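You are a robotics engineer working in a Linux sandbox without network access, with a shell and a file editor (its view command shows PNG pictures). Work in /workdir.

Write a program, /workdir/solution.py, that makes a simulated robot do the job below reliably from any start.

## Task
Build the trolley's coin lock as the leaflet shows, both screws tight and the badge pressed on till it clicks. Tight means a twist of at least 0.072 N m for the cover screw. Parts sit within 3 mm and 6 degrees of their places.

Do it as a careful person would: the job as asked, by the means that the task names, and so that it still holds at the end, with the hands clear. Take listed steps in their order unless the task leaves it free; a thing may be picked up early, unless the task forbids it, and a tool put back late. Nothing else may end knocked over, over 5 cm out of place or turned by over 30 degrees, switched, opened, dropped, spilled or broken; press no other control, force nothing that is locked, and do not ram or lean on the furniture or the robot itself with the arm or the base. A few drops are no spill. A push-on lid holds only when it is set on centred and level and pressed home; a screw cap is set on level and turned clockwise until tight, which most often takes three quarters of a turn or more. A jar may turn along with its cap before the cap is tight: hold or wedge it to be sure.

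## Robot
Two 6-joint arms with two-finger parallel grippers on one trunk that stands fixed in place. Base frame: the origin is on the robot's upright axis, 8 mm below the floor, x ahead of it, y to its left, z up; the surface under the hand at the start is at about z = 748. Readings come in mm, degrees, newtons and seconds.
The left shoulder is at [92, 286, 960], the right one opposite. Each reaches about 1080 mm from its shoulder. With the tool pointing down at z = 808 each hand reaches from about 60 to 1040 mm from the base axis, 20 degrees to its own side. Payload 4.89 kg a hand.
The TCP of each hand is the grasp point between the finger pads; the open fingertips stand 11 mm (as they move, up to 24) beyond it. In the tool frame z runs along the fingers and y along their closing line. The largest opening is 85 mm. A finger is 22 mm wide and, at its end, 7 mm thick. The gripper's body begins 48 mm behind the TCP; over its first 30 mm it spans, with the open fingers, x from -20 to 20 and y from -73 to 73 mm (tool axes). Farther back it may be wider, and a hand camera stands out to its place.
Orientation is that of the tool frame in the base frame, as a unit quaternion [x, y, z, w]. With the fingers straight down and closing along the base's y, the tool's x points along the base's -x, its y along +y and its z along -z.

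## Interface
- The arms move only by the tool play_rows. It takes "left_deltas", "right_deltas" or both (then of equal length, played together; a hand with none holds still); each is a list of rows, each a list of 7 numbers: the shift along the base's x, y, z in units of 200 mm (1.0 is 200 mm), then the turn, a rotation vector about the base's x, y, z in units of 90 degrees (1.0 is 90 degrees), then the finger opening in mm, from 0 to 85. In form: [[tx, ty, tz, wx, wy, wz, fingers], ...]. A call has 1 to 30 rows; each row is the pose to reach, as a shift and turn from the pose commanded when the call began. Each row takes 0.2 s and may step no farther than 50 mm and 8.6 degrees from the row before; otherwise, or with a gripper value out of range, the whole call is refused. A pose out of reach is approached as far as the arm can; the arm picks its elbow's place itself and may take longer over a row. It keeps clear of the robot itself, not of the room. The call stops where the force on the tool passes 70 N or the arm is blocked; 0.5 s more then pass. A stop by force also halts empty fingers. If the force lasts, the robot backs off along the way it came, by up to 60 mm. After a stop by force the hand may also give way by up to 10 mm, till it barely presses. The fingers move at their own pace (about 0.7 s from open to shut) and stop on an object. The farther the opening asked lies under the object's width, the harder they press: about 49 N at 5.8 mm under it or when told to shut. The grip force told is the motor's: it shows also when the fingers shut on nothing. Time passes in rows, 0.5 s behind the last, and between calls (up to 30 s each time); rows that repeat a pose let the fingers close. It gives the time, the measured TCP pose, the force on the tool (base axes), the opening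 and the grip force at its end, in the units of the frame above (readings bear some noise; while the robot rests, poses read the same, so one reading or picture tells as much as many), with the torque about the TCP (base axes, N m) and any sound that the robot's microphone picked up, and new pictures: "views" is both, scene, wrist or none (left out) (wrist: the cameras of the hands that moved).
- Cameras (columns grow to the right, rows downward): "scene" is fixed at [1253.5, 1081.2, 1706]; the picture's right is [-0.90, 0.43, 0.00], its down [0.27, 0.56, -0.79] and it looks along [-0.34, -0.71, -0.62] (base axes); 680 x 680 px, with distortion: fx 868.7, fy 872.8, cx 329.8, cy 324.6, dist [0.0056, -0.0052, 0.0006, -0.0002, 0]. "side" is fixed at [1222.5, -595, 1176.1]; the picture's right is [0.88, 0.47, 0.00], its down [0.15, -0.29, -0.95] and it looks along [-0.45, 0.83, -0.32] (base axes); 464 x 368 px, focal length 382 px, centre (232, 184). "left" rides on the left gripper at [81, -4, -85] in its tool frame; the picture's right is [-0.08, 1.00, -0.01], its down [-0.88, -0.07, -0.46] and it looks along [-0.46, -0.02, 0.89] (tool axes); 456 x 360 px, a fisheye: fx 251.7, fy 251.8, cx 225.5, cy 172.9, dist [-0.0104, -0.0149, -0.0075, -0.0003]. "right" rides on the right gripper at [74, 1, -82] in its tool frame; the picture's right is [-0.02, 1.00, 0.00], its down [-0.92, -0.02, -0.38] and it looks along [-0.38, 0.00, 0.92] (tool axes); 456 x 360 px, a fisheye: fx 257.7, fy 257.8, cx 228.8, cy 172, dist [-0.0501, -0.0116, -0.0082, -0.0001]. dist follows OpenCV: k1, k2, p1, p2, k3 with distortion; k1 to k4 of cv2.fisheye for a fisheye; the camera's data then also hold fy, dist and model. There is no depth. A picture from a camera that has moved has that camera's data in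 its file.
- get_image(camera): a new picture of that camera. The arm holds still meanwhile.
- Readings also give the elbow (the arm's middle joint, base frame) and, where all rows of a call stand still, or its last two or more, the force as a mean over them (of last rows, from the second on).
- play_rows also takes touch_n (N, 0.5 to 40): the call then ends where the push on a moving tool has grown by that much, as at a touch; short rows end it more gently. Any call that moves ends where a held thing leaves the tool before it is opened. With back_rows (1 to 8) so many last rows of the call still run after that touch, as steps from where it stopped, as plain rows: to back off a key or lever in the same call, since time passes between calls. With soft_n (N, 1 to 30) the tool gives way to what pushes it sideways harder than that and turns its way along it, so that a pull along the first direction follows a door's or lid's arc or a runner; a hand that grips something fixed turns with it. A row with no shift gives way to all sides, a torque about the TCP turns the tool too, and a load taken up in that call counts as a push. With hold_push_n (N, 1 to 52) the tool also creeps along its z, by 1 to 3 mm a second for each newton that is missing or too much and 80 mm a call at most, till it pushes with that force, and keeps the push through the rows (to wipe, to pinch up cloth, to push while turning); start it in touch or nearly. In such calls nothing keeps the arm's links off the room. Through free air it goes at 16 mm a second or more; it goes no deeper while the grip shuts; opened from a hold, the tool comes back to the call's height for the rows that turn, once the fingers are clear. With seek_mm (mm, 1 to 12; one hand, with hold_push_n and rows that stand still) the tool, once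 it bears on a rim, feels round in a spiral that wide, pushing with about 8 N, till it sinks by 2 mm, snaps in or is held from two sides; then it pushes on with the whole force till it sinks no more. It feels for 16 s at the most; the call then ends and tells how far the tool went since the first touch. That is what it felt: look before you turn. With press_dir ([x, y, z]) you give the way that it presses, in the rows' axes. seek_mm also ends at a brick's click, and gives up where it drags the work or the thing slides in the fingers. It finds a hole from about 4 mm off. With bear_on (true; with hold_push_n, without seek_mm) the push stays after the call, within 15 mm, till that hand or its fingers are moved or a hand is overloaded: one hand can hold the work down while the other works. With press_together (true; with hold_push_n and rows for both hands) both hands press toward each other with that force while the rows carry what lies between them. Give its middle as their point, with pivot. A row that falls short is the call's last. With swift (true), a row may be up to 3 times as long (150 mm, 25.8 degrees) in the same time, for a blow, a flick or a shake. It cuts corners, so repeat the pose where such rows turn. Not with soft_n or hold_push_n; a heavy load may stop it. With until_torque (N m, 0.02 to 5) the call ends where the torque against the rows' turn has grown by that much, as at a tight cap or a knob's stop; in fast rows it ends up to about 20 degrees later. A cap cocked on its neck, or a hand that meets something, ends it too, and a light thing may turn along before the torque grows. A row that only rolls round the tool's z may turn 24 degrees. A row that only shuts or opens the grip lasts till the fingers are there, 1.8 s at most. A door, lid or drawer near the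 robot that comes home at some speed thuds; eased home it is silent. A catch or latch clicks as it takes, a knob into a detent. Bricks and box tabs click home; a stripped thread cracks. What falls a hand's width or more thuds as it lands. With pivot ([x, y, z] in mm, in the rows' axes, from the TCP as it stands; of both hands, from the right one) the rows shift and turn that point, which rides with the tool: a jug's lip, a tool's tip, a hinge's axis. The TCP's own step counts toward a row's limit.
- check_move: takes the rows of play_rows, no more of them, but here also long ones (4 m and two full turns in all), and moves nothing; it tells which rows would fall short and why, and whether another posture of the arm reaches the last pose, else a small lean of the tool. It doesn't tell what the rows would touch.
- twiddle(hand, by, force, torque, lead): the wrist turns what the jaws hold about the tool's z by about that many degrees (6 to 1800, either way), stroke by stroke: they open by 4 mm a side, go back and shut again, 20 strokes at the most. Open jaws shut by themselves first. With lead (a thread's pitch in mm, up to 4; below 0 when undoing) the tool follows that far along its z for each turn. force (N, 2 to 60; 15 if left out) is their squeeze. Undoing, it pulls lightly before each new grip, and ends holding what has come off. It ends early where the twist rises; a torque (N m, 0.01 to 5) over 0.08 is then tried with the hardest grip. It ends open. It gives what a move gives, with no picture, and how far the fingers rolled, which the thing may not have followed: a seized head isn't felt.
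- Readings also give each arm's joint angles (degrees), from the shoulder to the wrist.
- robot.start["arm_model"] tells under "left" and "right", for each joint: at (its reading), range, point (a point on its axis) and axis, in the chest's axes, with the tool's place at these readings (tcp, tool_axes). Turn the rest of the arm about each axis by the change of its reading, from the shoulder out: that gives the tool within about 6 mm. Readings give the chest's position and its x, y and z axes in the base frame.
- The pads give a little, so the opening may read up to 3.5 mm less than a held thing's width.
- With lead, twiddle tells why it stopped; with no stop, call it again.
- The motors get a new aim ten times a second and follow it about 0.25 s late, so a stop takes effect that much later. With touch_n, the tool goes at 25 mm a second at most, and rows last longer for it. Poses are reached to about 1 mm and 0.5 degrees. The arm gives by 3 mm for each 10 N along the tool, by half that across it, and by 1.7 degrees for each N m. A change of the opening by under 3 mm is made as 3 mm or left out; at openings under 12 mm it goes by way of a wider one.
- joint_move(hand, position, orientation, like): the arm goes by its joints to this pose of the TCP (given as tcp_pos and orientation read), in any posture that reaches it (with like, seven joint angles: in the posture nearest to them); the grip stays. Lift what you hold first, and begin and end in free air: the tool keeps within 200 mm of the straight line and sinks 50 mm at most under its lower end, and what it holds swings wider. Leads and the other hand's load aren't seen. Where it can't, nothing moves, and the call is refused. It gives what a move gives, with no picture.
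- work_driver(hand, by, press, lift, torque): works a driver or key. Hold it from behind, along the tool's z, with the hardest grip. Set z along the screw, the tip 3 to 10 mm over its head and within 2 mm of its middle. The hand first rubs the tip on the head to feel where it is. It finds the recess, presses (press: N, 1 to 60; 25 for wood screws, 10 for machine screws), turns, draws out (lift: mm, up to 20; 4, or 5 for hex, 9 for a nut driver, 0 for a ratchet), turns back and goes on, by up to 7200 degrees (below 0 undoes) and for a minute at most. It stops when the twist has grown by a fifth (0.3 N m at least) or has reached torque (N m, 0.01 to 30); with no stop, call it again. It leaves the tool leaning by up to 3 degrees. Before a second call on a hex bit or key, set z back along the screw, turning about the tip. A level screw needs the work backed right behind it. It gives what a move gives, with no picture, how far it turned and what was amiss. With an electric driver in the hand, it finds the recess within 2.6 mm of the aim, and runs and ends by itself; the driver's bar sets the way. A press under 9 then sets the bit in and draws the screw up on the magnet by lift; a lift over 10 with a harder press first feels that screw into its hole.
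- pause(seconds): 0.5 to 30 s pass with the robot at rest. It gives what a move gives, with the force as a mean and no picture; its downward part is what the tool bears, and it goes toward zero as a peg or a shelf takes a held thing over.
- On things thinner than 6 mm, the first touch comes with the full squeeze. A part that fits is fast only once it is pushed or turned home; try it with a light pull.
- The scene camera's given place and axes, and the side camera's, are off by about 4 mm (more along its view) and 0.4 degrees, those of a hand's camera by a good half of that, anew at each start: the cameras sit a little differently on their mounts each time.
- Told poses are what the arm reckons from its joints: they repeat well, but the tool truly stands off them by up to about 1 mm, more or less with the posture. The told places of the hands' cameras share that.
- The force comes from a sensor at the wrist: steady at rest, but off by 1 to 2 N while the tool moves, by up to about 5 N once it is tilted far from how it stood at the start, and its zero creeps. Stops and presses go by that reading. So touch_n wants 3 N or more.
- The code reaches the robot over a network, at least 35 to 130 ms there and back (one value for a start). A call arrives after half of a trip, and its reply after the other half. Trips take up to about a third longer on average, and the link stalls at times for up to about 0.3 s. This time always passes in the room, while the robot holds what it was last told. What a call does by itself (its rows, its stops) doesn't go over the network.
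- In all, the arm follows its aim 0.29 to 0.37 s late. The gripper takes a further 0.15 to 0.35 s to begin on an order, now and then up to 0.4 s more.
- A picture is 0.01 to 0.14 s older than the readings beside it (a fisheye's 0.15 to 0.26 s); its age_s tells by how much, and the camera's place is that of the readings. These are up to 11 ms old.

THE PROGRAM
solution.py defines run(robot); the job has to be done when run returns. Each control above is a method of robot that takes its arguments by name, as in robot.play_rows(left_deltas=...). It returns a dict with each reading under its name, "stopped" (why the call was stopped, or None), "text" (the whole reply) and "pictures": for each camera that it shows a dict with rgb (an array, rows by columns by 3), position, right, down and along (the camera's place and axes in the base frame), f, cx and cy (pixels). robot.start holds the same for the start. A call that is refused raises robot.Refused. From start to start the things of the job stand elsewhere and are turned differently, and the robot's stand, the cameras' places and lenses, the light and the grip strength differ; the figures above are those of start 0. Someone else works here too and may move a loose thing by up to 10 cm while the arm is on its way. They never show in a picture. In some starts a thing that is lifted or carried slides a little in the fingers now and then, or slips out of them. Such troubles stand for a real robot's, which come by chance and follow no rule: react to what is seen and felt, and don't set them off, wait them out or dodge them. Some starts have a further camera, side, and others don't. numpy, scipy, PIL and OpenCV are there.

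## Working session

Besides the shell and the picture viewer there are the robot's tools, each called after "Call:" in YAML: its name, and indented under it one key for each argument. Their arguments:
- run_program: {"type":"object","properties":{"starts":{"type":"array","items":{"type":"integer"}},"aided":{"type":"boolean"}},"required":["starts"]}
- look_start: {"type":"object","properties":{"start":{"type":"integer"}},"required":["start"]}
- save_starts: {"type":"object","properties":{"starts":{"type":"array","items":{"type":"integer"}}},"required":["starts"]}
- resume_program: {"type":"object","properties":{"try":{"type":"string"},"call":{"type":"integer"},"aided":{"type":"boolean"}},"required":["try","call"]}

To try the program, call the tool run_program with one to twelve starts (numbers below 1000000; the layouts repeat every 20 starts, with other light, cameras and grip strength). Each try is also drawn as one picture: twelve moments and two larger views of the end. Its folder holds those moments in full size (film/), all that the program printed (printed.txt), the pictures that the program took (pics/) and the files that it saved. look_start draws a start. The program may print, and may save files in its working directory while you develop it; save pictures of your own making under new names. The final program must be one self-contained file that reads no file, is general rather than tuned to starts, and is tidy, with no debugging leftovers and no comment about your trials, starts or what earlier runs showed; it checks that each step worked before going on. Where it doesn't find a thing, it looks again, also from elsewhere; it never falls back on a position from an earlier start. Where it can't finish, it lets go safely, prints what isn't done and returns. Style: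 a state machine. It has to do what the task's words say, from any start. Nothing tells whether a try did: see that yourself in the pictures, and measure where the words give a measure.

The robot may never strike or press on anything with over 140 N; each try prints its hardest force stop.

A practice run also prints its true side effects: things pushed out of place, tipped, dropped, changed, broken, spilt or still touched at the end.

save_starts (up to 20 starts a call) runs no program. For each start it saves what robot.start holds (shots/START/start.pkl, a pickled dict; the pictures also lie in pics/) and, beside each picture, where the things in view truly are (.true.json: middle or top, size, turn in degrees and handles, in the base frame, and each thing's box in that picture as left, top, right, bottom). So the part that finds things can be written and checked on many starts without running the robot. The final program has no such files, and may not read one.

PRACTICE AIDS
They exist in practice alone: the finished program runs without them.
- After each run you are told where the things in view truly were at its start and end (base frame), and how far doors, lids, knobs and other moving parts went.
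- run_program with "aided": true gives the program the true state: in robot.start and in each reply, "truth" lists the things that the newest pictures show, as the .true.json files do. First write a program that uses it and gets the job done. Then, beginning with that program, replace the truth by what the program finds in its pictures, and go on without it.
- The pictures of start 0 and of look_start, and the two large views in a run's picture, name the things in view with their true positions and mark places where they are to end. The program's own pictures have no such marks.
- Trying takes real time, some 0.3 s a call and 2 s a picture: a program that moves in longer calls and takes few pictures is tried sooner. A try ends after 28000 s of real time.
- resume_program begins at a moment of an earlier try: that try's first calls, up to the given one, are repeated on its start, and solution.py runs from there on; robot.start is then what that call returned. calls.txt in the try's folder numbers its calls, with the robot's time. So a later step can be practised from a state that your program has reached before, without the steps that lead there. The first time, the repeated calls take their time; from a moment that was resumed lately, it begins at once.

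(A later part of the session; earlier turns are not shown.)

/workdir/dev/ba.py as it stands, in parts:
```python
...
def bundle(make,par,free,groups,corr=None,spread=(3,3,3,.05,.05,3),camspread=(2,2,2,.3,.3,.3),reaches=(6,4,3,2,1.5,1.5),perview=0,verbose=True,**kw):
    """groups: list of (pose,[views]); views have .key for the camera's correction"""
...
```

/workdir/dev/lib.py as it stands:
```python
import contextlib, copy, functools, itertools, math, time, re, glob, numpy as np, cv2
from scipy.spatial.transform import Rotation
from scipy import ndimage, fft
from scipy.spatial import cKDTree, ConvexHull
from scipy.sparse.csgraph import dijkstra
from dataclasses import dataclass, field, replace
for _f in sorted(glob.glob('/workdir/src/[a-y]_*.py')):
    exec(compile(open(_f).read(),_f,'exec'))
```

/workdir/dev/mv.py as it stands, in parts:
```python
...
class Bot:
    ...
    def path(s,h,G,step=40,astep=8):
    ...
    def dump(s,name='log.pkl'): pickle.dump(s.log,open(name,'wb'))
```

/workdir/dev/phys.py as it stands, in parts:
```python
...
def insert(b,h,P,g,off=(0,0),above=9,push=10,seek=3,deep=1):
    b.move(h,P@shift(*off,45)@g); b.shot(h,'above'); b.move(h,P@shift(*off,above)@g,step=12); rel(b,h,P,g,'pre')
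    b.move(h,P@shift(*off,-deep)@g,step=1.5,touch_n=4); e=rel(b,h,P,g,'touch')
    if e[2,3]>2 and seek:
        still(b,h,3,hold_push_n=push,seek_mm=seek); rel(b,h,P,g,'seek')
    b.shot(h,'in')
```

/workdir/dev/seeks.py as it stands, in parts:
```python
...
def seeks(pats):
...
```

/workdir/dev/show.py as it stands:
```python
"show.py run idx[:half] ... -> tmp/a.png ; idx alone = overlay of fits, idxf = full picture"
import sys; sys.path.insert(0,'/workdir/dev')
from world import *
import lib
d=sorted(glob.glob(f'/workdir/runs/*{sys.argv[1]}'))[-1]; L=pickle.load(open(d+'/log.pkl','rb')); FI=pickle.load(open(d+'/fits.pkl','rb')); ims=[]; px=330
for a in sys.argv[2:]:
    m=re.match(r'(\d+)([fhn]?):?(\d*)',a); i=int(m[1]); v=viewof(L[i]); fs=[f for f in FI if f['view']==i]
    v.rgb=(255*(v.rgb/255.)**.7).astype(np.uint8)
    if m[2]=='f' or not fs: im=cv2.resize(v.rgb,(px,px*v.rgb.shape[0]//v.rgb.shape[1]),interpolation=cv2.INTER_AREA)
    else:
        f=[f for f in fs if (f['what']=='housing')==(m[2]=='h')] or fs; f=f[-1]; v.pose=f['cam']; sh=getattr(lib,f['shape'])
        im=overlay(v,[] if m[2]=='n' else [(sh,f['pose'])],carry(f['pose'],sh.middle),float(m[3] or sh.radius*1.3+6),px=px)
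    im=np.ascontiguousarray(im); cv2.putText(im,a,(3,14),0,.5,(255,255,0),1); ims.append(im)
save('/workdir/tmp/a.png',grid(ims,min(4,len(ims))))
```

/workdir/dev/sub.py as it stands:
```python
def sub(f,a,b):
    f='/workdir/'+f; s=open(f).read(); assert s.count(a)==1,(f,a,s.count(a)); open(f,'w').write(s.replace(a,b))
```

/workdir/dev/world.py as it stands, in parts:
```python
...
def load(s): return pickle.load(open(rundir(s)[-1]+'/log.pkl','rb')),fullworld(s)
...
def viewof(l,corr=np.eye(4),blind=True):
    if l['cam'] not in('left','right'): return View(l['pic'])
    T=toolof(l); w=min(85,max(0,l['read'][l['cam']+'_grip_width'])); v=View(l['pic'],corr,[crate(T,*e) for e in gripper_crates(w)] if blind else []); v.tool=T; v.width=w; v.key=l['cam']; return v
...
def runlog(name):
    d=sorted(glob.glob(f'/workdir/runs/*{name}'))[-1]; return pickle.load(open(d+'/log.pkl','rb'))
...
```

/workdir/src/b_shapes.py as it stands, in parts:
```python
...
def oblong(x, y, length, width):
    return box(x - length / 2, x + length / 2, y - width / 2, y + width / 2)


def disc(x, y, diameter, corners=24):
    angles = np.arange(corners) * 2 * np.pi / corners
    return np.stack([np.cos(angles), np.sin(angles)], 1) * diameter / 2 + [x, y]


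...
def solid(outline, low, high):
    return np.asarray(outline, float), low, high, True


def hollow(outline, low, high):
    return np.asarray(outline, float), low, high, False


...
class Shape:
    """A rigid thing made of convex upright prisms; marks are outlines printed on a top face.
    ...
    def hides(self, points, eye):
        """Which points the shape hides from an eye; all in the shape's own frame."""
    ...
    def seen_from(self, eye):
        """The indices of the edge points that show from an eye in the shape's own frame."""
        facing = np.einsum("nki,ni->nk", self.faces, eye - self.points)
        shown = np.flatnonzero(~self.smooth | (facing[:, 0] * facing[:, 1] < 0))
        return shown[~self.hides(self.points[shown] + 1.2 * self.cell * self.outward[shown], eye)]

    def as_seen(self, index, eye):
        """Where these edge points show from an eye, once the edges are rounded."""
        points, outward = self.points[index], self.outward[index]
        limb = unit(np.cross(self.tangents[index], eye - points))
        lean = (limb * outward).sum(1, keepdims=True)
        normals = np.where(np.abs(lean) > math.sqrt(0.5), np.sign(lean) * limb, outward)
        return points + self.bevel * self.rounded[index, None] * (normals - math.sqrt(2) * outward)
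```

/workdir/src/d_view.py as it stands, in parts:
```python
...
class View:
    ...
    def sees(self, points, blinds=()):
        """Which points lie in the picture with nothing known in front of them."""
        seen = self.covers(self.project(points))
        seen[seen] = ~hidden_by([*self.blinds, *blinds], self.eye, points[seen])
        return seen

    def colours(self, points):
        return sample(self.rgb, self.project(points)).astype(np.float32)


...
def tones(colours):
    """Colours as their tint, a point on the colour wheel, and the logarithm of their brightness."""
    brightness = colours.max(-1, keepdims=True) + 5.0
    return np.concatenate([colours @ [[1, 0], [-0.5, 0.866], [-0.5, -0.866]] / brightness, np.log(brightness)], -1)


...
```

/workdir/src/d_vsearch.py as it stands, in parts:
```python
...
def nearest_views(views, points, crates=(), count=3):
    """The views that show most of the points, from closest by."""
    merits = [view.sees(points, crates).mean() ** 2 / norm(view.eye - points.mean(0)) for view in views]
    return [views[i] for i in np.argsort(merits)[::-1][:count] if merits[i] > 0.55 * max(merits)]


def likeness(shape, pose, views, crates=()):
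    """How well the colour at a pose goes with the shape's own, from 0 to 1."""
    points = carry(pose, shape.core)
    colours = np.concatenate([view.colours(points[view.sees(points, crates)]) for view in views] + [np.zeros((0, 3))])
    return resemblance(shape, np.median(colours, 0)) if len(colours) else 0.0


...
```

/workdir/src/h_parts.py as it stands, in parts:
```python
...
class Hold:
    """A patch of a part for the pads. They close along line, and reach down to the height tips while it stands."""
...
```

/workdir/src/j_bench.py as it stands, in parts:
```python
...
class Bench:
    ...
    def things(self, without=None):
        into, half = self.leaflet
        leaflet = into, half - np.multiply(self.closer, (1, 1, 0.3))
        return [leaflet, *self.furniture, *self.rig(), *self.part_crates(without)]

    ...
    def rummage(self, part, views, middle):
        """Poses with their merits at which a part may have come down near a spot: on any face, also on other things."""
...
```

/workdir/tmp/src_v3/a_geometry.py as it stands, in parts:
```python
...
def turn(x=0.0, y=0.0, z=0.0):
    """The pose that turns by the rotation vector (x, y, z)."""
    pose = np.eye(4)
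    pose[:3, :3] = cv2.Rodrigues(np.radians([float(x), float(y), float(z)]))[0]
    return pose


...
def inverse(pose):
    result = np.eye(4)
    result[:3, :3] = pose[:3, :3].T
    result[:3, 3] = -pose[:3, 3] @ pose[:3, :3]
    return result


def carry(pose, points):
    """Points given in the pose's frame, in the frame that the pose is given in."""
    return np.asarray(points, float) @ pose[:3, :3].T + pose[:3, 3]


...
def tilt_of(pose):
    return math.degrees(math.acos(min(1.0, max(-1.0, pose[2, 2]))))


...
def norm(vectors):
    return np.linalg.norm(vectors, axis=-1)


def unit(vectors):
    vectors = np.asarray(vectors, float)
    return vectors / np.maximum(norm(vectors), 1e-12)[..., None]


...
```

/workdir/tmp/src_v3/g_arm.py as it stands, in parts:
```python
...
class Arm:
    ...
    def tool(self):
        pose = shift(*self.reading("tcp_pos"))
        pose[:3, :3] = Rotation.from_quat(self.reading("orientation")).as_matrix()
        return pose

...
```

```bash
cd /workdir && cat dev/seeks.py tmp/sk.py tmp/two.sh; cat src/f_room.py; grep -n "def overlay" -A14 dev/ba.py
```

```text
"seek episodes of traced runs: (name, job, part, list of view triples, truth)"
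import sys; sys.path.insert(0,'/workdir/dev')
from world import *
import lib
def seeks(pats):
    for d in sorted(sum((glob.glob(f'/workdir/runs/{p}*') for p in pats),[])):
        tx=open(d+'/trace.txt').read(); ns=[int(n) for n in re.findall(r'@seek_part \w+ (\d+)',tx)]
        if not ns: continue
        L=pickle.load(open(d+'/log.pkl','rb')); name=d.split('/')[-1]; done=set()
        for n in ns:
            j=jobstate(name,n); B=j.bench; p=j.part
            if p is None: continue
            if not hasattr(B,'cartons'): B.cartons=[]
            C={a.hand:a.correction for a in j.hands.arms}; i=next((i for i,l in enumerate(L) if l['call']>n),None); V=[]
            while i is not None and i<len(L) and L[i]['tag'].startswith('seek_part'):
                v=viewof(L[i],C[L[i]['cam']]); v.idx=i; v.key=L[i]['cam']; v.truth=L[i]['read'].get('truth',[]); V.append(v); i+=1
            c=[t for v in V for t in v.truth if t['name']==p.kind.name and not any(q is not p and q.kind is p.kind and norm(q.middle-t['centre'])<6 for q in B.parts)]
            key=(len(j.steps),tuple(np.round(np.array(c[0]['centre'])/6)) if c else None)
            if key in done or not V: continue
            done.add(key); p.known=False; yield f'{name[:3]}_{name[9:]}@{n}',j,p,V,(c[0] if c else None)
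import sys; sys.path.insert(0,'/workdir/dev')
from seeks import *
for k,(name,j,p,V,t) in enumerate(seeks(['027','028_start75','029','035'])):
    if k%2!=int(sys.argv[1]): continue
    B=j.bench
    if not t: print(name,p.kind.name,'no truth'); continue
    out=[]; t0=time.time()
    for i in range(0,min(len(V),9),3):
        r=B.rummage(p,V[i:i+3],np.r_[p.middle[:2],B.table]); r.sort(key=lambda e:-e[1])
        ok=lambda T: norm(carry(T,p.kind.shape.middle)-t['centre'])<3.5 and min(abs(tilt_of(T)-t.get('tilt',0)),abs(180-tilt_of(T)-t.get('tilt',0)) if p.kind is PAWL_BUFFER else 99)<20
        out.append(f"{max([m for T,m in r if ok(T)],default=0):.2f}/{max([m for T,m in r if not ok(T)],default=0):.2f}")
    print(name,p.kind.name.split()[-1],'lost',carry(inverse(B.housing),p.middle).round(),'at',carry(inverse(B.housing),t['centre']).round(),'t',t.get('tilt'),*out,f'{time.time()-t0:.0f}s')
export OMP_NUM_THREADS=1 OPENBLAS_NUM_THREADS=1; cd /workdir; python3 ${1:-tmp/t.py} 0 > tmp/o1 2>&1 & python3 ${1:-tmp/t.py} 1 > tmp/o2 2>&1; wait; cat tmp/o1 tmp/o2
# ---------------------------------------------------------------------------
# The gripper's bulk, the obstacles, and routes between them
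# ---------------------------------------------------------------------------

PAD_HALF_WIDTH = 11.0
WIDEST = 85.0
LINK_MARGIN = 7.0
REACH_MARGIN = 4.0


def fingertip(opening):
    """How far the fingertips stand beyond the TCP."""
    return math.sqrt(57.5**2 - (opening / 2 - 5.5) ** 2) - 33


def lowest_tip(tool, opening):
    """The middle of the fingertips' lowest edge."""
    corners = carry(tool, np.insert(oblong(0, 0, 2 * PAD_HALF_WIDTH, opening + 15), 2, fingertip(opening), 1))
    return corners[corners[:, 2] < corners[:, 2].min() + 0.01].mean(0)


def gripper_balls(opening, camera):
    """Rows of x, y, z and radius, in the tool's frame, that cover the gripper and its camera."""
    gap, tip = opening / 2, fingertip(opening)
    finger = [(x, gap + y, tip - 1, 1) for x in np.linspace(-10, 10, 6) for y in (1, 6.5)]
    finger += [(x, gap + 3.7, tip - back, 4.5) for x in (-7, 7) for back in (6, 12, 19, 27, 35)]
    finger += [(x, gap + 9, tip - back, 4.5) for x in (-4, 4) for back in (9, 17, 26, 35)]
    finger += [(x, y, z, 11) for x in (-6, 6) for y, z in np.linspace((gap + 19, tip - 49), (58 + gap / 10, -84), 5)]
    finger += [(x, gap + 8, tip - 46, 9) for x in (-11, 11)] + [(0, 24, -70, 26), (0, 30, -95, 28)]
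    body = [(0, 0, -70, 26), (-43, 0, -95, 23), (-43, 0, -110, 23), (50, 0, -108, 20), (*(camera + [5, 0, -13]), 25)]
    return np.array(finger + [(x, -y, z, radius) for x, y, z, radius in finger] + body)


def crate(pose, low, high):
    """An obstacle: a box given by two corners in a pose's frame."""
    low, high = np.asarray(low, float), np.asarray(high, float)
    return inverse(pose @ shift(*(low + high) / 2)), np.abs(high - low) / 2


def crates_for(shape, pose, margin=0.0):
    return [crate(pose, np.r_[outline.min(0), low] - margin, np.r_[outline.max(0), high] + margin)
            for outline, low, high, adds in shape.prisms if adds]


def gaps_to(crates, centres, radii, enough=40.0):
    """For each of N sets of balls, the smallest gap to any of the boxes."""
    gaps = np.full(len(centres), enough)
    middles = centres.mean(1)
    spans = (norm(centres - middles[:, None]) + radii).max(1)
    for into, half in crates:
        near = norm(np.maximum(np.abs(carry(into, middles)) - half, 0)) < spans + enough
        outside = np.abs(carry(into, centres[near])) - half
        distance = norm(np.maximum(outside, 0)) + np.minimum(outside.max(-1), 0)
        gaps[near] = np.minimum(gaps[near], (distance - radii).min(1))
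    return gaps


def clearances(linkage, tools, balls, crates):
    """For each tool pose, the gap that the arm and the balls on its tool leave; below zero it is unfit."""
    tools = np.asarray(tools).reshape(-1, 4, 4)
    spare, _, centres, radii = linkage.solve(tools)
    gaps = np.where(spare < REACH_MARGIN, spare - REACH_MARGIN - 100, 100.0)
    fit_so_far = gaps > 0
    gaps[fit_so_far] = gaps_to(crates, centres[fit_so_far], radii + LINK_MARGIN)
    fit_so_far = gaps > -30
    riders = np.einsum("nij,bj->nbi", tools[fit_so_far, :3, :3], balls[:, :3]) + tools[fit_so_far, None, :3, 3]
    gaps[fit_so_far] = np.minimum(gaps[fit_so_far], gaps_to(crates, riders, balls[:, 3]))
    for pose in linkage.shunned:
        gaps[norm((tools - pose)[:, :3, 3]) + 200 * norm((tools - pose)[:, :3, 2]) < 35] -= 50
    return gaps


STANCE_WEIGHTS = np.array([1, 1, 1, 1.7, 4, 4])


def find_route(linkage, start, goal, balls, crates):
    """Stances that lead from one tool pose to another clear of the crates, or None."""
    ends = np.array([linkage.stance(start), linkage.stance(goal)])
    end_gaps = clearances(linkage, [start, goal], balls, crates)
    nodes = [*ends]
    for end in ends:
        inward = unit(linkage.base[:2] - end[:2])
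        for rise, back, yaw, lean in itertools.product((0, 30, 70, 130, 200, 300), (-50, 0, 35, 100, 220), ends[:, 3], (1, 0)):
            nodes.append(np.r_[end[:2] + back * inward, min(end[2] + rise, max(end[2], 1180)), yaw, lean * end[4:]])
    nodes = np.r_[ends, np.unique(np.round(nodes[2:]), axis=0)]
    node_gaps = np.r_[np.inf, np.inf, clearances(linkage, tool_poses(nodes[2:]), balls, crates)]
    lengths = norm((nodes[:, None] - nodes) * STANCE_WEIGHTS)

    @functools.cache
    def passable(a, b, margin):
        stances = np.linspace(nodes[a], nodes[b], 2 + int(lengths[a, b] / 10))
        to_ends = norm((stances[:, None] - ends) * STANCE_WEIGHTS)
        needed = np.minimum(margin, (end_gaps - 1.5 + 0.15 * np.maximum(to_ends - 30, 0)).min(1))
        return all((clearances(linkage, tool_poses(stances[pick]), balls, crates) >= needed[pick]).all()
                   for pick in (slice(1, None, 4), slice(None)))

    for margin in (15, 6, 0):
        free = node_gaps >= margin
        costs = (lengths + 60) * np.outer(free, free)
        for _ in range(400):
            before = dijkstra(costs, indices=1, return_predecessors=True)[1]
            if before[0] < 0:
                break
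            route = [0]
            while route[-1] != 1:
                route.append(before[route[-1]])
            shut = next((leg for leg in zip(route, route[1:]) if not passable(*leg, margin)), None)
            if shut is None:
                return nodes[route]
            costs[shut] = costs[shut[::-1]] = 0
            tolls = 12.0 * np.isin(np.arange(len(nodes)), shut)
            costs += (tolls + tolls[:, None]) * (costs > 0)
    return None


def find_viewpoint(linkage, camera, target, distance, like, balls, crates, blinds):
    """A tool pose, oriented about like another, from which the camera looks past the blinds at a point; or None."""
    out, liked = unit(target[:2] - linkage.base[:2]), linkage.stance(like)
    heading = math.degrees(math.atan2(out[1], out[0]))
    stances = np.array([liked] + [(0, 0, 0, heading + yaw, lean * out[1], -lean * out[0])
                                  for yaw in range(-170, 171, 17) for lean in (-12, 0, 10, 20, 30, 40)])
    turns, found = tool_poses(stances)[:, :3, :3], []
    for angles, stretch in itertools.product([(0, -5), (0, -20), (0, -35), (38, -18), (-38, -18)], (1, 1.25, 1.6)):
        ray, tools = turn(*angles)[:3, 2], tool_poses(stances)
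        tools[:, :3, 3] = target - turns @ (camera + ray * distance * stretch)
        gaps = clearances(linkage, tools, balls, crates)
        hidden = hidden_by(blinds, (tools[:, :3, 3] + turns @ camera)[:, None], target + np.insert(around(9), 2, 2, 1))
        costs = (np.degrees(np.arccos(np.clip(-turns[:, 2] @ ray, -1, 1))) + 60 * (stretch - 1) + np.maximum(0, 10 - gaps)
                 + 0.3 * np.abs(stances[:, 3] - liked[3]) + 0.6 * norm(stances[:, 4:] - liked[4:]) + 120 * hidden.mean(1))
        found += list(zip(costs[gaps > 2], tools[gaps > 2]))
    return min(found, key=lambda entry: entry[0], default=(0, None))[1]
5:def overlay(view,items,P,half,px=380,blinds=(),gain=1.0,found=False):
6-    P=np.asarray(P,float); c=view.project(P); r=half*view.focal[0]/norm(P-view.eye); s=px/(2*r)
7-    M=np.array([[s,0,-(c[0]-r)*s],[0,s,-(c[1]-r)*s]])
8-    im=np.clip(cv2.warpAffine(view.rgb,M,(px,px),flags=cv2.INTER_CUBIC)*gain,0,255).astype(np.uint8)
9-    for sh,T in items:
10-        m=EdgeMatch(view,sh,T,1.5,blinds); uv=view.project(carry(T,m.points))*s+M[:,2]; e=m.errors(T)
11-        for p,w,ee in zip(uv,m.strength,e):
12-            cv2.circle(im,tuple(np.round(p*16).astype(int)),14,(0,255,0) if w>.5 and abs(ee)<.8 else (255,0,255),-1,cv2.LINE_AA,4)
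13-    return im
14-def bundle(make,par,free,groups,corr=None,spread=(3,3,3,.05,.05,3),camspread=(2,2,2,.3,.3,.3),reaches=(6,4,3,2,1.5,1.5),perview=0,verbose=True,**kw):
15-    """groups: list of (pose,[views]); views have .key for the camera's correction"""
16-    par=dict(par); keys=sorted({v.key for _,vs in groups for v in vs}); corr=corr or {}
17-    nv=sum(len(vs) for _,vs in groups)
18-    sp=np.r_[np.tile(spread,len(groups)),np.tile(camspread,len(keys)),np.full(len(free),2.),np.full(3*nv if perview else 0,perview)]
19-    x=np.zeros(len(sp)); o1=6*len(groups); o2=o1+6*len(keys); o3=o2+len(free)
```

```bash
cd /workdir && python dev/show.py 036_start115 79n:40 82:40 93n:40 110n:40 130n:40 150n 200n 206n; cp tmp/a.png tmp/b.png; python dev/show.py 036_start114 51f 54:40 81:40 115:40; python -c "
import cv2,numpy as np
a=cv2.imread('tmp/a.png');b=cv2.imread('tmp/b.png');cv2.imwrite('tmp/a.png',np.vstack([b,a]))"
```

```text
(no output)
```

View /workdir/tmp/a.png

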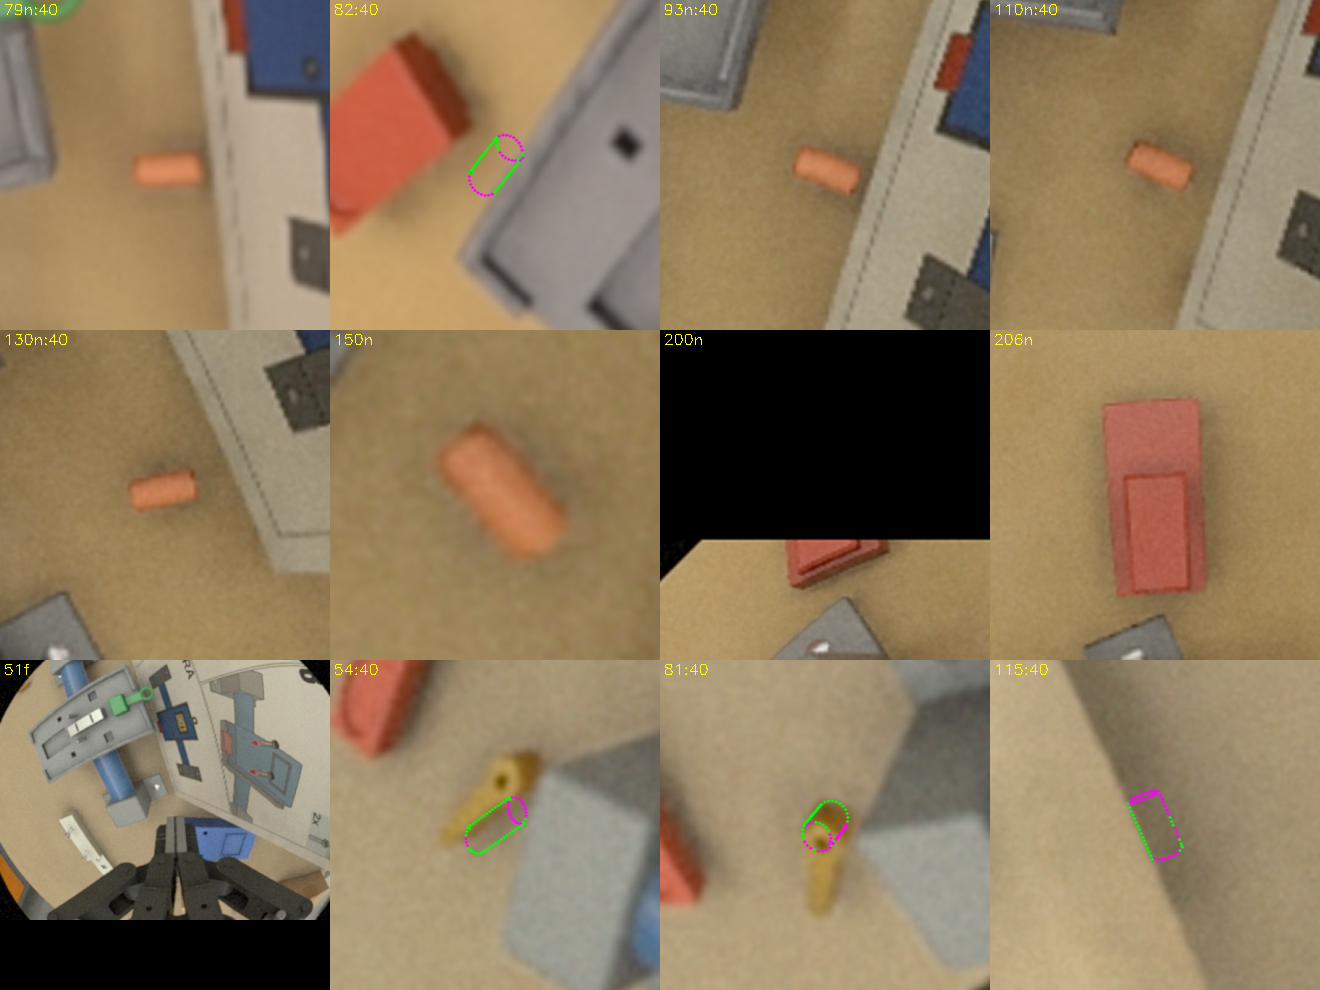

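```bash
cd /workdir && sed -n 14,50p dev/ba.py; cat > tmp/t.py <<'E'
import sys; sys.path.insert(0,'/workdir/dev')
from world import *
def make(p): return Shape([solid(oblong(0,0,p['L'],p['W']),7.5-p['H']/2,7.5+p['H']/2), solid(box(p['x1'],-5,-p['w'],p['w']),p['zc']-p['t']/2,p['zc']+p['t']/2), solid(disc(p['xr'],0,p['D']),p['zr']-p['tr']/2,p['zr']+p['tr']/2), hollow(disc(p['xr'],0,p['d']),p['zr']-p['tr']/2,p['zr']+p['tr']/2)],tint=(-0.27,0.35),vivid=True,bevel=.3,spacing=.7)
for run in ('036_start112','036_start114'):
    L=runlog(run); FI=pickle.load(open(f'/workdir/runs/{run}/fits.pkl','rb')); seen={}
    for f in FI:
        if f['shape']=='ANCHOR' and f['what'] in('confirm',) and abs(tilt_of(f['pose'])-90)<5: seen[f['view']]=f
    ims=[]
    for i,f in seen.items():
        v=viewof(L[i]); v.pose=f['cam']; T=f['pose']; eye=carry(inverse(T),v.eye); up=np.sign(eye[1])
        z=np.arange(-6,21,.05); out=[]
        for xs,y in (((-4,-1),8),((1,4),8),((-11,-8),3.75),((-17,-14),3.75),((-26,-22),6.3)):
            P=np.array([[(x,0,zz) for zz in z] for x in np.linspace(*xs,7)]); c=v.colours(carry(T,P)).mean(0); g=(c[:,1]-c[:,0])/c.sum(1); bg=np.median(np.r_[g[:40],g[-40:]]); g=(g-bg)/(np.max(g)-bg); k=np.flatnonzero(g>.5)
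            out.append((z[k[0]],z[k[-1]]))
        o=np.array(out); print(run,i,'eye',eye.round(),'mid',o.mean(1).round(2),'width',(o[:,1]-o[:,0]).round(1))
E
python tmp/t.py
```

```text
def bundle(make,par,free,groups,corr=None,spread=(3,3,3,.05,.05,3),camspread=(2,2,2,.3,.3,.3),reaches=(6,4,3,2,1.5,1.5),perview=0,verbose=True,**kw):
    """groups: list of (pose,[views]); views have .key for the camera's correction"""
    par=dict(par); keys=sorted({v.key for _,vs in groups for v in vs}); corr=corr or {}
    nv=sum(len(vs) for _,vs in groups)
    sp=np.r_[np.tile(spread,len(groups)),np.tile(camspread,len(keys)),np.full(len(free),2.),np.full(3*nv if perview else 0,perview)]
    x=np.zeros(len(sp)); o1=6*len(groups); o2=o1+6*len(keys); o3=o2+len(free)
    P=lambda x:{**par,**{k:par[k]+x[o2+i] for i,k in enumerate(free)}}
    C=lambda x,k:corr.get(k,np.eye(4))@nudged(np.eye(4),x[o1+6*keys.index(k):][:6])
    def cam(x,v,i): return (shift(*x[o3+3*i:o3+3*i+3]) if perview else np.eye(4))@v.told@C(x,v.key)
    for reach in reaches:
        sh=Shape(*make(P(x)),**kw); ms=[]
        for g,(T,vs) in enumerate(groups):
            for v in vs:
                v.pose=cam(x,v,len(ms)); ms.append((g,EdgeMatch(v,sh,nudged(T,x[6*g:6*g+6]),reach)))
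        def err(x):
            ends,_=wireframe(*make(P(x))); pts=ends[sh.edge,0]*(1-sh.part)+ends[sh.edge,1]*sh.part; out=[]
            for i,(g,m) in enumerate(ms):
                m.points=pts[m.index]; out.append(m.errors(nudged(groups[g][0],x[6*g:6*g+6]),cam(x,m.view,i)))
            return np.concatenate(out)
        w=np.concatenate([m.share*m.strength for _,m in ms])
        x=settle(err,x,sp,w*4,0.7*reach)
    e=err(x)
    for i,(g,m) in enumerate(ms): m.view.pose=cam(x,m.view,i)
    poses=[nudged(T,x[6*g:6*g+6]) for g,(T,_) in enumerate(groups)]
    if verbose:
        print('support %.2f med|e| %.3f'%(support_of([m for _,m in ms],e),np.median(np.abs(e[w>.5]))),{k:round(float(P(x)[k]),2) for k in free})
        for T in poses: print('  pose',T[:3,3],'yaw %.2f tilt %.2f'%(yaw_of(T),tilt_of(T)))
        if camspread[0]>.5:
            for k in keys: print('  cam',k,C(x,k)[:3,3],rotation_of(C(x,k)))
        if perview and verbose>1: print(x[o3:].reshape(-1,3))
    return P(x),poses,{k:C(x,k) for k in keys},Shape(*make(P(x)),**kw)
def views(L,idx,corr={},pre=''):
    out=[]
    for i in idx:
        k=pre+L[i]['cam']; v=View(L[i]['pic'],corr.get(k,np.eye(4))); v.key=k; v.log=L[i]; out.append(v)
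    return out
def housing(p):
036_start112 36 eye [ -13. -184.   16.] mid [8.32 8.12 8.52 8.62 8.6 ] width [15.6 15.6  4.3  4.   2.9]
036_start112 37 eye [  -7. -165.   57.] mid [6.17 6.15 7.62 7.77 8.57] width [16.1 16.5  4.6  4.5  4.6]
036_start112 39 eye [ -12. -184.   15.] mid [7.2  7.17 7.37 7.52 7.52] width [15.5 15.4  4.3  4.   2.8]
036_start112 40 eye [ -13. -181.   48.] mid [7.07 6.8  7.85 8.05 8.62] width [16.5 16.4  4.6  4.6  4. ]
036_start112 41 eye [ -20. -176.   24.] mid [7.25 7.32 7.7  7.85 8.12] width [15.7 15.7  4.4  4.3  3.2]
036_start114 24 eye [  5. 186.   6.] mid [7.6  7.22 8.07 8.37 8.97] width [15.8 15.7  4.5  4.5  3.1]
036_start114 25 eye [ 76. 142.   7.] mid [7.52 7.27 7.6  8.3  8.75] width [15.4 14.8 14.7  3.8  2.9]
036_start114 27 eye [  2. 186.   4.] mid [7.75 7.37 8.25 8.57 9.3 ] width [16.  15.6  4.1  4.1  3. ]
036_start114 29 eye [-14. 168.  33.] mid [7.1  7.   8.12 8.35 8.72] width [16.4 16.3  4.7  4.6  3.6]
```

```bash
cd /workdir; cat > tmp/t.py <<'E'
import sys; sys.path.insert(0,'/workdir/dev')
from world import *
def make(p): return [solid(oblong(0,0,p['L'],p['W']),7.5-p['H']/2,7.5+p['H']/2), solid(box(p['x1'],-5,-p['w'],p['w']),7.5-p['t']/2,7.5+p['t']/2), solid(disc(p['xr'],0,p['D']),7.5-p['tr']/2,7.5+p['tr']/2), hollow(disc(p['xr'],0,p['d']),7.5-p['tr']/2,7.5+p['tr']/2)],()
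G=[]
for d in sorted(glob.glob('/workdir/runs/03[56]*')):
    run=d.split('/')[-1]; L=runlog(run); FI=pickle.load(open(d+'/fits.pkl','rb')); seen={}
    for f in FI:
        if f['shape']=='ANCHOR' and f['what']=='confirm': seen[f['view']]=f
    for i,f in seen.items():
        if i-1 in seen and norm((seen[i-1]['pose']-f['pose'])[:3,3])<2:
            vs=[]
            for k in(i-1,i): v=viewof(L[k]); v.pose=v.told=seen[k]['cam']; v.key='a'; vs.append(v)
            G.append((f['pose'],vs))
print(len(G))
par=dict(L=12,W=16,H=15,x1=-19.7,w=3.75,t=4,xr=-24,D=12.7,d=8,tr=2)
P,poses,C,sh=bundle(make,par,list(par),G,spread=(3,3,.3,.05,.05,3),camspread=(.001,)*6,verbose=False,reaches=(3,2,1.5,1.5),spacing=1); print({k:round(float(v),2) for k,v in P.items()})
pickle.dump(G,open('tmp/anchorviews.pkl','wb'))
def ev(sh): 
    r=[fit(sh,T,vs,(3,3,.05,.01,.01,5)) for T,vs in G]; return np.mean([s for _,s in r]).round(3),np.min([s for _,s in r]).round(2),np.mean([(inverse(T)@p)[:3,3] for (p,_),(T,_) in zip(r,G) if tilt_of(T)<5],0).round(2)
print('old',ev(ANCHOR))
for bev in(0,.35,.7):
  for q in (P,{**par,'w':4,'D':13,'d':7.4,'tr':2.4,'x1':-19}): print(bev,ev(Shape(*make(q),tint=(-0.27,0.35),vivid=True,bevel=bev,spacing=1)))
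E
python tmp/t.py
```

```text
36
{'L': 11.79, 'W': 15.96, 'H': 14.2, 'x1': -19.69, 'w': 3.76, 't': 3.77, 'xr': -24.02, 'D': 13.0, 'd': 6.42, 'tr': 0.04}
old (np.float64(0.656), np.float64(0.46), array([0.02, 0.03, 0.  ]))
0 (np.float64(0.704), np.float64(0.45), array([0.02, 0.02, 0.  ]))
0 (np.float64(0.677), np.float64(0.44), array([ 0.03,  0.01, -0.  ]))
0.35 (np.float64(0.703), np.float64(0.47), array([0.02, 0.03, 0.01]))
0.35 (np.float64(0.684), np.float64(0.46), array([ 0.04,  0.02, -0.  ]))
0.7 (np.float64(0.695), np.float64(0.48), array([0.01, 0.03, 0.01]))
0.7 (np.float64(0.682), np.float64(0.47), array([ 0.04,  0.03, -0.  ]))
```

```bash
cd /workdir && cat > tmp/e.py <<'E'
import sys; sys.path.insert(0,'dev')
from sub import sub
sub('e_things','''solid(box(-19.7, -5, -3.75, 3.75), 6.5, 10),
                solid(disc(-24, 0, 12.7), 7.4, 9.4), hollow(disc(-24, 0, 8), 7.4, 9.4)],
               tint=(-0.27, 0.35), vivid=True, bevel=0.7, spacing=1)''','''solid(box(-19.7, -5, -3.8, 3.8), 5.5, 9.5),
                solid(disc(-24, 0, 13), 7.2, 7.8), hollow(disc(-24, 0, 6.5), 7.2, 7.8)],
               tint=(-0.27, 0.35), vivid=True, bevel=0.35, spacing=1)''')
sub('h_parts','Hold((-12, 0, 8.4), LENGTHWISE, 36, cost=15), Hold((-24, 0, 8.4), ACROSS, 12.7, cost=40)','Hold((-12, 0, 7.5), LENGTHWISE, 36, cost=15), Hold((-24, 0, 7.5), ACROSS, 12.7, cost=40)')
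sub('h_parts','ups=(LEFT, RIGHT, BACK, UNDERSIDE))\nLOCKING','ups=(LEFT, BACK))\nLOCKING')
E
cat dev/sub.py; python tmp/e.py; cat > tmp/cand.py <<'E'
"collects rummage candidates of all seek episodes -> tmp/candN.pkl"
import sys; sys.path.insert(0,'/workdir/dev')
from seeks import *
OUT=[]; nm=lambda o: next(k for k,v in vars(lib).items() if v is o)
for k,(name,j,p,V,t) in enumerate(seeks(['027','028_start75','029','03[5-9]','04'])):
    if k%2!=int(sys.argv[1]): continue
    B=j.bench
    for i in range(0,min(len(V),15),3):
        vs=V[i:i+3]; mid=np.mean([v.eye+unit(v.tool[:3,:3]@turn(0,-12)[:3,2])*215 for v in vs],0)
        if i==0: mid=p.middle
        r=B.rummage(p,vs,np.r_[mid[:2],B.table]); r.sort(key=lambda e:-e[1])
        for v in vs: v.slopes=None; v.truth=None
        OUT.append(dict(name=name,i=i,shape=nm(p.kind.shape),kind=nm(p.kind),views=vs,crates=B.things(),cands=r[:14],truth=t,H=B.housing,mid=mid))
pickle.dump(OUT,open(f'/workdir/tmp/cand{sys.argv[1]}.pkl','wb')); print(len(OUT))
E
time sh tmp/two.sh tmp/cand.py
```

```text
def sub(f,a,b):
    f='/workdir/'+f; s=open(f).read(); assert s.count(a)==1,(f,a,s.count(a)); open(f,'w').write(s.replace(a,b))
35
43Traceback (most recent call last):
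  File "/workdir/tmp/e.py", line 3, in <module>
    sub('e_things','''solid(box(-19.7, -5, -3.75, 3.75), 6.5, 10),
    ~~~^^^^^^^^^^^^^^^^^^^^^^^^^^^^^^^^^^^^^^^^^^^^^^^^^^^^^^^^^^^
                    solid(disc(-24, 0, 12.7), 7.4, 9.4), hollow(disc(-24, 0, 8), 7.4, 9.4)],
                    ^^^^^^^^^^^^^^^^^^^^^^^^^^^^^^^^^^^^^^^^^^^^^^^^^^^^^^^^^^^^^^^^^^^^^^^^
                   tint=(-0.27, 0.35), vivid=True, bevel=0.7, spacing=1)''','''solid(box(-19.7, -5, -3.8, 3.8), 5.5, 9.5),
                   ^^^^^^^^^^^^^^^^^^^^^^^^^^^^^^^^^^^^^^^^^^^^^^^^^^^^^^^^^^^^^^^^^^^^^^^^^^^^^^^^^^^^^^^^^^^^^^^^^^^^^^^
                    solid(disc(-24, 0, 13), 7.2, 7.8), hollow(disc(-24, 0, 6.5), 7.2, 7.8)],
                    ^^^^^^^^^^^^^^^^^^^^^^^^^^^^^^^^^^^^^^^^^^^^^^^^^^^^^^^^^^^^^^^^^^^^^^^^
                   tint=(-0.27, 0.35), vivid=True, bevel=0.35, spacing=1)''')
                   ^^^^^^^^^^^^^^^^^^^^^^^^^^^^^^^^^^^^^^^^^^^^^^^^^^^^^^^^^^
  File "/workdir/dev/sub.py", line 2, in sub
    f='/workdir/'+f; s=open(f).read(); assert s.count(a)==1,(f,a,s.count(a)); open(f,'w').write(s.replace(a,b))
                       ~~~~^^^
FileNotFoundError: [Errno 2] No such file or directory: '/workdir/e_things'

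real	2m33.911s
user	4m37.640s
sys	0m2.200s
```

```bash
cd /workdir && cat > dev/sub.py <<'E'
def sub(f,a,b):
    f='/workdir/'+(f if '/' in f else f'src/{f}.py'); s=open(f).read()
    if s.count(a)!=1: raise SystemExit(f'SUB FAILED {f} x{s.count(a)}: {a[:70]}')
    open(f,'w').write(s.replace(a,b))
E
python tmp/e.py; cat > tmp/pr.py <<'E'
import sys; sys.path.insert(0,'/workdir/dev')
from world import *
import lib
D=sum((pickle.load(open(f'/workdir/tmp/cand{i}.pkl','rb')) for i in(0,1)),[])
def rim(shape,pose,views,crates):
    I=[];O=[];N=[]
    for view in views:
        eye=carry(inverse(pose),view.eye); index=shape.seen_from(eye); points=shape.as_seen(index,eye)
        limb=unit(np.cross(shape.tangents[index],eye-points)); limb*=np.sign((limb*shape.outward[index]).sum(1,keepdims=True)); step=2*norm(eye)/view.focal[0]
        outer=points+step*limb; inner=points-step*limb
        keep=~shape.hides(outer+2*shape.radius*unit(outer-eye),eye)&view.sees(carry(pose,points),crates)
        I.append(tones(view.colours(carry(pose,inner[keep])))); O.append(tones(view.colours(carry(pose,outer[keep])))); N.append(limb[keep])
    return [np.concatenate(x+[np.zeros((0,3))]) for x in(I,O,N)]
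def feats(shape,pose,views,crates):
    I,O,N=rim(shape,pose,views,crates)
    if not len(I): return 0,0,0
    if shape.vivid: gain=(norm(O[:,:2]-shape.tint)-norm(I[:,:2]-shape.tint))/0.12
    else: gain=norm((I-O)/[.15,.15,.3])
    g=np.clip(gain,0,1); W=np.maximum(N@N.T,0)**4
    return g.mean(),np.quantile((W@g)/W.sum(1),.1),len(I)
for e in sorted(D,key=lambda e:e['shape']):
    sh=getattr(lib,e['shape']); t=e['truth']; rows=[]
    for T,m in e['cands']:
        vs=nearest_views(e['views'],carry(T,sh.core),e['crates']); d=norm(carry(T,sh.middle)-t['centre']) if t else 99
        rows.append((d,m,*feats(sh,T,vs,e['crates'])))
    R=np.array(rows).reshape(-1,5); tr=R[R[:,0]<3]; fa=R[R[:,0]>20]
    f=lambda X:'-' if not len(X) else ' '.join(f'{x:.2f}' for x in X[(X[:,1]*X[:,2]).argmax(),1:4])
    if len(tr) or len(fa) and (fa[:,1]*fa[:,2]).max()>.12: print(e['shape'],e['name'],e['i'],'T',f(tr),'| F',f(fa))
E
python tmp/pr.py
```

```text
ANCHOR 036_113@45 0 T 0.63 0.99 0.97 | F 0.40 0.51 0.31
ANCHOR 036_115@91 0 T 0.47 0.97 0.91 | F 0.28 0.46 0.35
ANCHOR 036_115@91 3 T 0.43 0.94 0.91 | F 0.26 0.46 0.43
ANCHOR 036_115@91 6 T 0.40 0.96 0.94 | F 0.26 0.49 0.20
ANCHOR 036_115@91 9 T 0.46 0.97 0.94 | F 0.31 0.46 0.42
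ANCHOR 035_102@50 0 T 0.64 0.96 0.93 | F 0.34 0.44 0.25
ANCHOR 036_112@51 0 T 0.43 0.90 0.84 | F 0.29 0.43 0.17
ANCHOR 036_113@62 0 T 0.63 0.95 0.91 | F 0.34 0.38 0.26
ANCHOR 036_114@51 0 T 0.60 0.87 0.77 | F 0.41 0.45 0.31
BADGE 035_106@346 0 T - | F 0.73 0.99 0.99
BUFFER 035_103@131 0 T 0.63 0.99 0.99 | F 0.24 0.33 0.02
BUFFER 035_103@131 3 T 0.66 1.00 1.00 | F 0.31 0.34 0.03
BUFFER 035_103@131 6 T 0.69 1.00 1.00 | F 0.20 0.42 0.02
BUFFER 035_103@131 9 T - | F 0.28 0.50 0.25
BUFFER 036_112@177 0 T 0.58 0.98 0.97 | F 0.29 0.51 0.03
BUFFER 036_112@177 3 T 0.58 0.98 0.97 | F 0.29 0.38 0.05
BUFFER 036_113@145 0 T 0.68 1.00 0.98 | F 0.28 0.63 0.39
BUFFER 036_115@233 0 T 0.49 0.82 0.64 | F 0.37 0.42 0.02
BUFFER 036_115@233 3 T 0.40 0.91 0.86 | F 0.32 0.44 0.01
BUFFER 036_115@233 6 T - | F 0.44 0.88 0.51
BUFFER 036_115@326 0 T 0.40 0.87 0.75 | F 0.36 0.62 0.07
BUFFER 036_115@326 3 T 0.46 0.85 0.68 | F 0.42 0.36 0.03
BUFFER 036_115@326 6 T 0.46 0.92 0.85 | F 0.26 0.54 0.14
BUFFER 028_75@138 0 T - | F 0.68 0.79 0.47
BUFFER 028_75@138 3 T - | F 0.26 0.72 0.43
BUFFER 035_108@101 0 T 0.68 1.00 1.00 | F 0.34 0.35 0.18
BUFFER 035_108@101 3 T 0.58 1.00 1.00 | F 0.23 0.38 0.02
BUFFER 035_108@101 6 T 0.65 0.99 0.97 | F 0.21 0.49 0.06
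BUFFER 036_113@247 0 T 0.56 0.98 0.97 | F 0.29 0.41 0.01
BUFFER 036_113@247 3 T 0.58 0.97 0.95 | F 0.27 0.35 0.02
BUFFER 036_114@176 0 T - | F 0.28 0.64 0.05
BUFFER 036_114@176 3 T - | F 0.33 0.65 0.11
BUFFER 036_114@176 6 T - | F 0.33 0.58 0.36
BUFFER 036_114@176 12 T - | F 0.31 0.78 0.35
BUFFER 036_115@289 0 T 0.51 0.89 0.78 | F 0.37 0.33 0.01
BUFFER 036_115@289 3 T - | F 0.45 0.35 0.01
BUFFER 036_115@289 6 T - | F 0.29 0.42 0.03
BUFFER 036_115@393 0 T 0.48 0.90 0.78 | F 0.44 0.44 0.02
BUFFER 036_115@393 3 T 0.54 0.90 0.74 | F 0.37 0.39 0.00
BUFFER 036_115@393 6 T 0.51 0.97 0.92 | F 0.38 0.54 0.06
DRAWER 029_84@211 0 T 0.85 0.99 0.99 | F 0.37 0.43 0.05
DRAWER 035_109@195 0 T 0.87 1.00 1.00 | F 0.37 0.45 0.11
DRAWER 036_115@630 0 T 0.71 0.99 0.98 | F 0.43 0.42 0.12
PAWL 027_66@164 0 T 0.69 0.92 0.84 | F 0.48 0.68 0.06
PAWL 027_66@164 3 T 0.66 0.91 0.82 | F 0.50 0.76 0.07
PAWL 027_66@164 6 T - | F 0.47 0.77 0.71
PAWL 027_66@164 9 T 0.63 0.90 0.83 | F 0.51 0.76 0.10
PAWL 027_66@164 12 T - | F 0.32 0.61 0.44
PAWL 036_113@340 0 T 0.70 0.99 0.99 | F 0.20 0.62 0.07
PAWL 029_81@209 0 T 0.84 0.93 0.91 | F 0.33 0.63 0.48
PAWL 029_84@135 0 T 0.82 0.93 0.89 | F 0.50 0.42 0.20
PLATE 029_70@192 0 T 0.85 0.99 0.98 | F 0.32 0.78 0.72
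PLATE 029_81@281 0 T 0.85 0.99 0.99 | F 0.52 0.93 0.87
PLATE 036_115@555 0 T 0.91 1.00 1.00 | F 0.37 0.81 0.72
PLATE 036_112@287 0 T 0.88 1.00 0.99 | F 0.44 0.89 0.88
SCREW 029_67@294 0 T - | F 0.62 0.69 0.26
SCREW 029_67@350 0 T 0.62 0.93 0.82 | F 0.68 0.93 0.76
SCREW 029_70@286 0 T 0.68 0.90 0.78 | F 0.36 0.66 0.34
SCREW 029_70@286 3 T 0.61 0.91 0.83 | F 0.33 0.96 0.95
SCREW 029_70@286 6 T 0.64 0.98 0.96 | F 0.41 0.86 0.42
SCREW 029_70@286 9 T 0.51 0.80 0.74 | F 0.32 0.56 0.10
SCREW 029_70@286 12 T 0.66 1.00 1.00 | F 0.55 0.72 0.63
SCREW 029_85@295 0 T 0.70 0.96 0.85 | F 0.38 1.00 1.00
SLIDE 029_72@91 0 T 0.79 0.98 0.96 | F -
SLIDE 029_88@68 0 T 0.81 0.91 0.83 | F 0.41 0.80 0.12
SLIDE 036_114@132 0 T 0.78 0.95 0.92 | F 0.42 0.61 0.37
SLIDE 035_105@71 0 T 0.72 0.91 0.73 | F 0.44 0.66 0.47
SLIDE 035_105@71 3 T 0.70 0.90 0.85 | F 0.52 0.70 0.25
SLIDE 035_105@71 6 T 0.68 0.89 0.83 | F 0.54 0.72 0.32
SLIDE 035_105@71 9 T 0.80 0.99 0.96 | F 0.39 0.87 0.45
SLIDE 035_105@71 12 T 0.72 0.86 0.82 | F 0.53 0.70 0.27
SLIDE 036_115@152 0 T 0.78 0.99 0.97 | F 0.29 0.59 0.20
```

```bash
cd /workdir && python dev/show.py 036_start115 93:14 110:14 130:14 150:14 ; cat > tmp/t.py <<'E'
import sys; sys.path.insert(0,'/workdir/dev')
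from world import *
run='036_start115'; L=runlog(run); FI=pickle.load(open(f'/workdir/runs/{run}/fits.pkl','rb'))
for i in (93,110,130,150):
    f=[f for f in FI if f['view']==i][-1]; v=viewof(L[i]); v.pose=f['cam']; T=f['pose']
    t=min([t for t in L[i]['read']['truth'] if t['name']=='pawl buffer'],key=lambda t:norm(t['centre']-T[:3,3]))
    print(i,t['size'],fit(BUFFER,T,[v],(3,3,.05,4,4,5))[1],likeness(BUFFER,T,[v]),tones(np.median(v.colours(carry(T,BUFFER.core)),0)),tones(v.colours(carry(T,BUFFER.middle)+[[20,0,0]])))
    for bev in(1.5,.8,0): print('   ',bev,fit(Shape([solid(disc(0, 0, 8), 0, 16)], tint=(0.62, 0.26), vivid=True, bevel=bev, spacing=1),T,[v],(3,3,.05,4,4,5))[1],end='')
    print()
E
python tmp/t.py
```

```text
93 [8.0, 8.0, 16.0] 0.40384573260181306 0.9999641943373455 [0.58 0.2  5.15] [[0.39 0.28 4.84]]
    1.5 0.40384573260181306    0.8 0.41677773930796336    0 0.3694714111671478
110 [8.0, 8.0, 16.0] 0.4703907600165015 0.999963413509472 [0.57 0.19 5.19] [[0.38 0.31 4.84]]
    1.5 0.4703907600165015    0.8 0.4820812485968818    0 0.4389613057365838
130 [8.0, 8.0, 16.0] 0.4613346249286428 0.9999919062550006 [0.57 0.2  5.17] [[0.37 0.29 4.88]]
    1.5 0.4613346249286428    0.8 0.43229432439005516    0 0.4397997908938272
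150 [8.0, 8.0, 16.0] 0.5317732105607373 0.9999937059884724 [0.58 0.21 5.23] [[0.38 0.29 4.72]]
    1.5 0.5317732105607373    0.8 0.4997352519237775    0 0.47496285912107267
```

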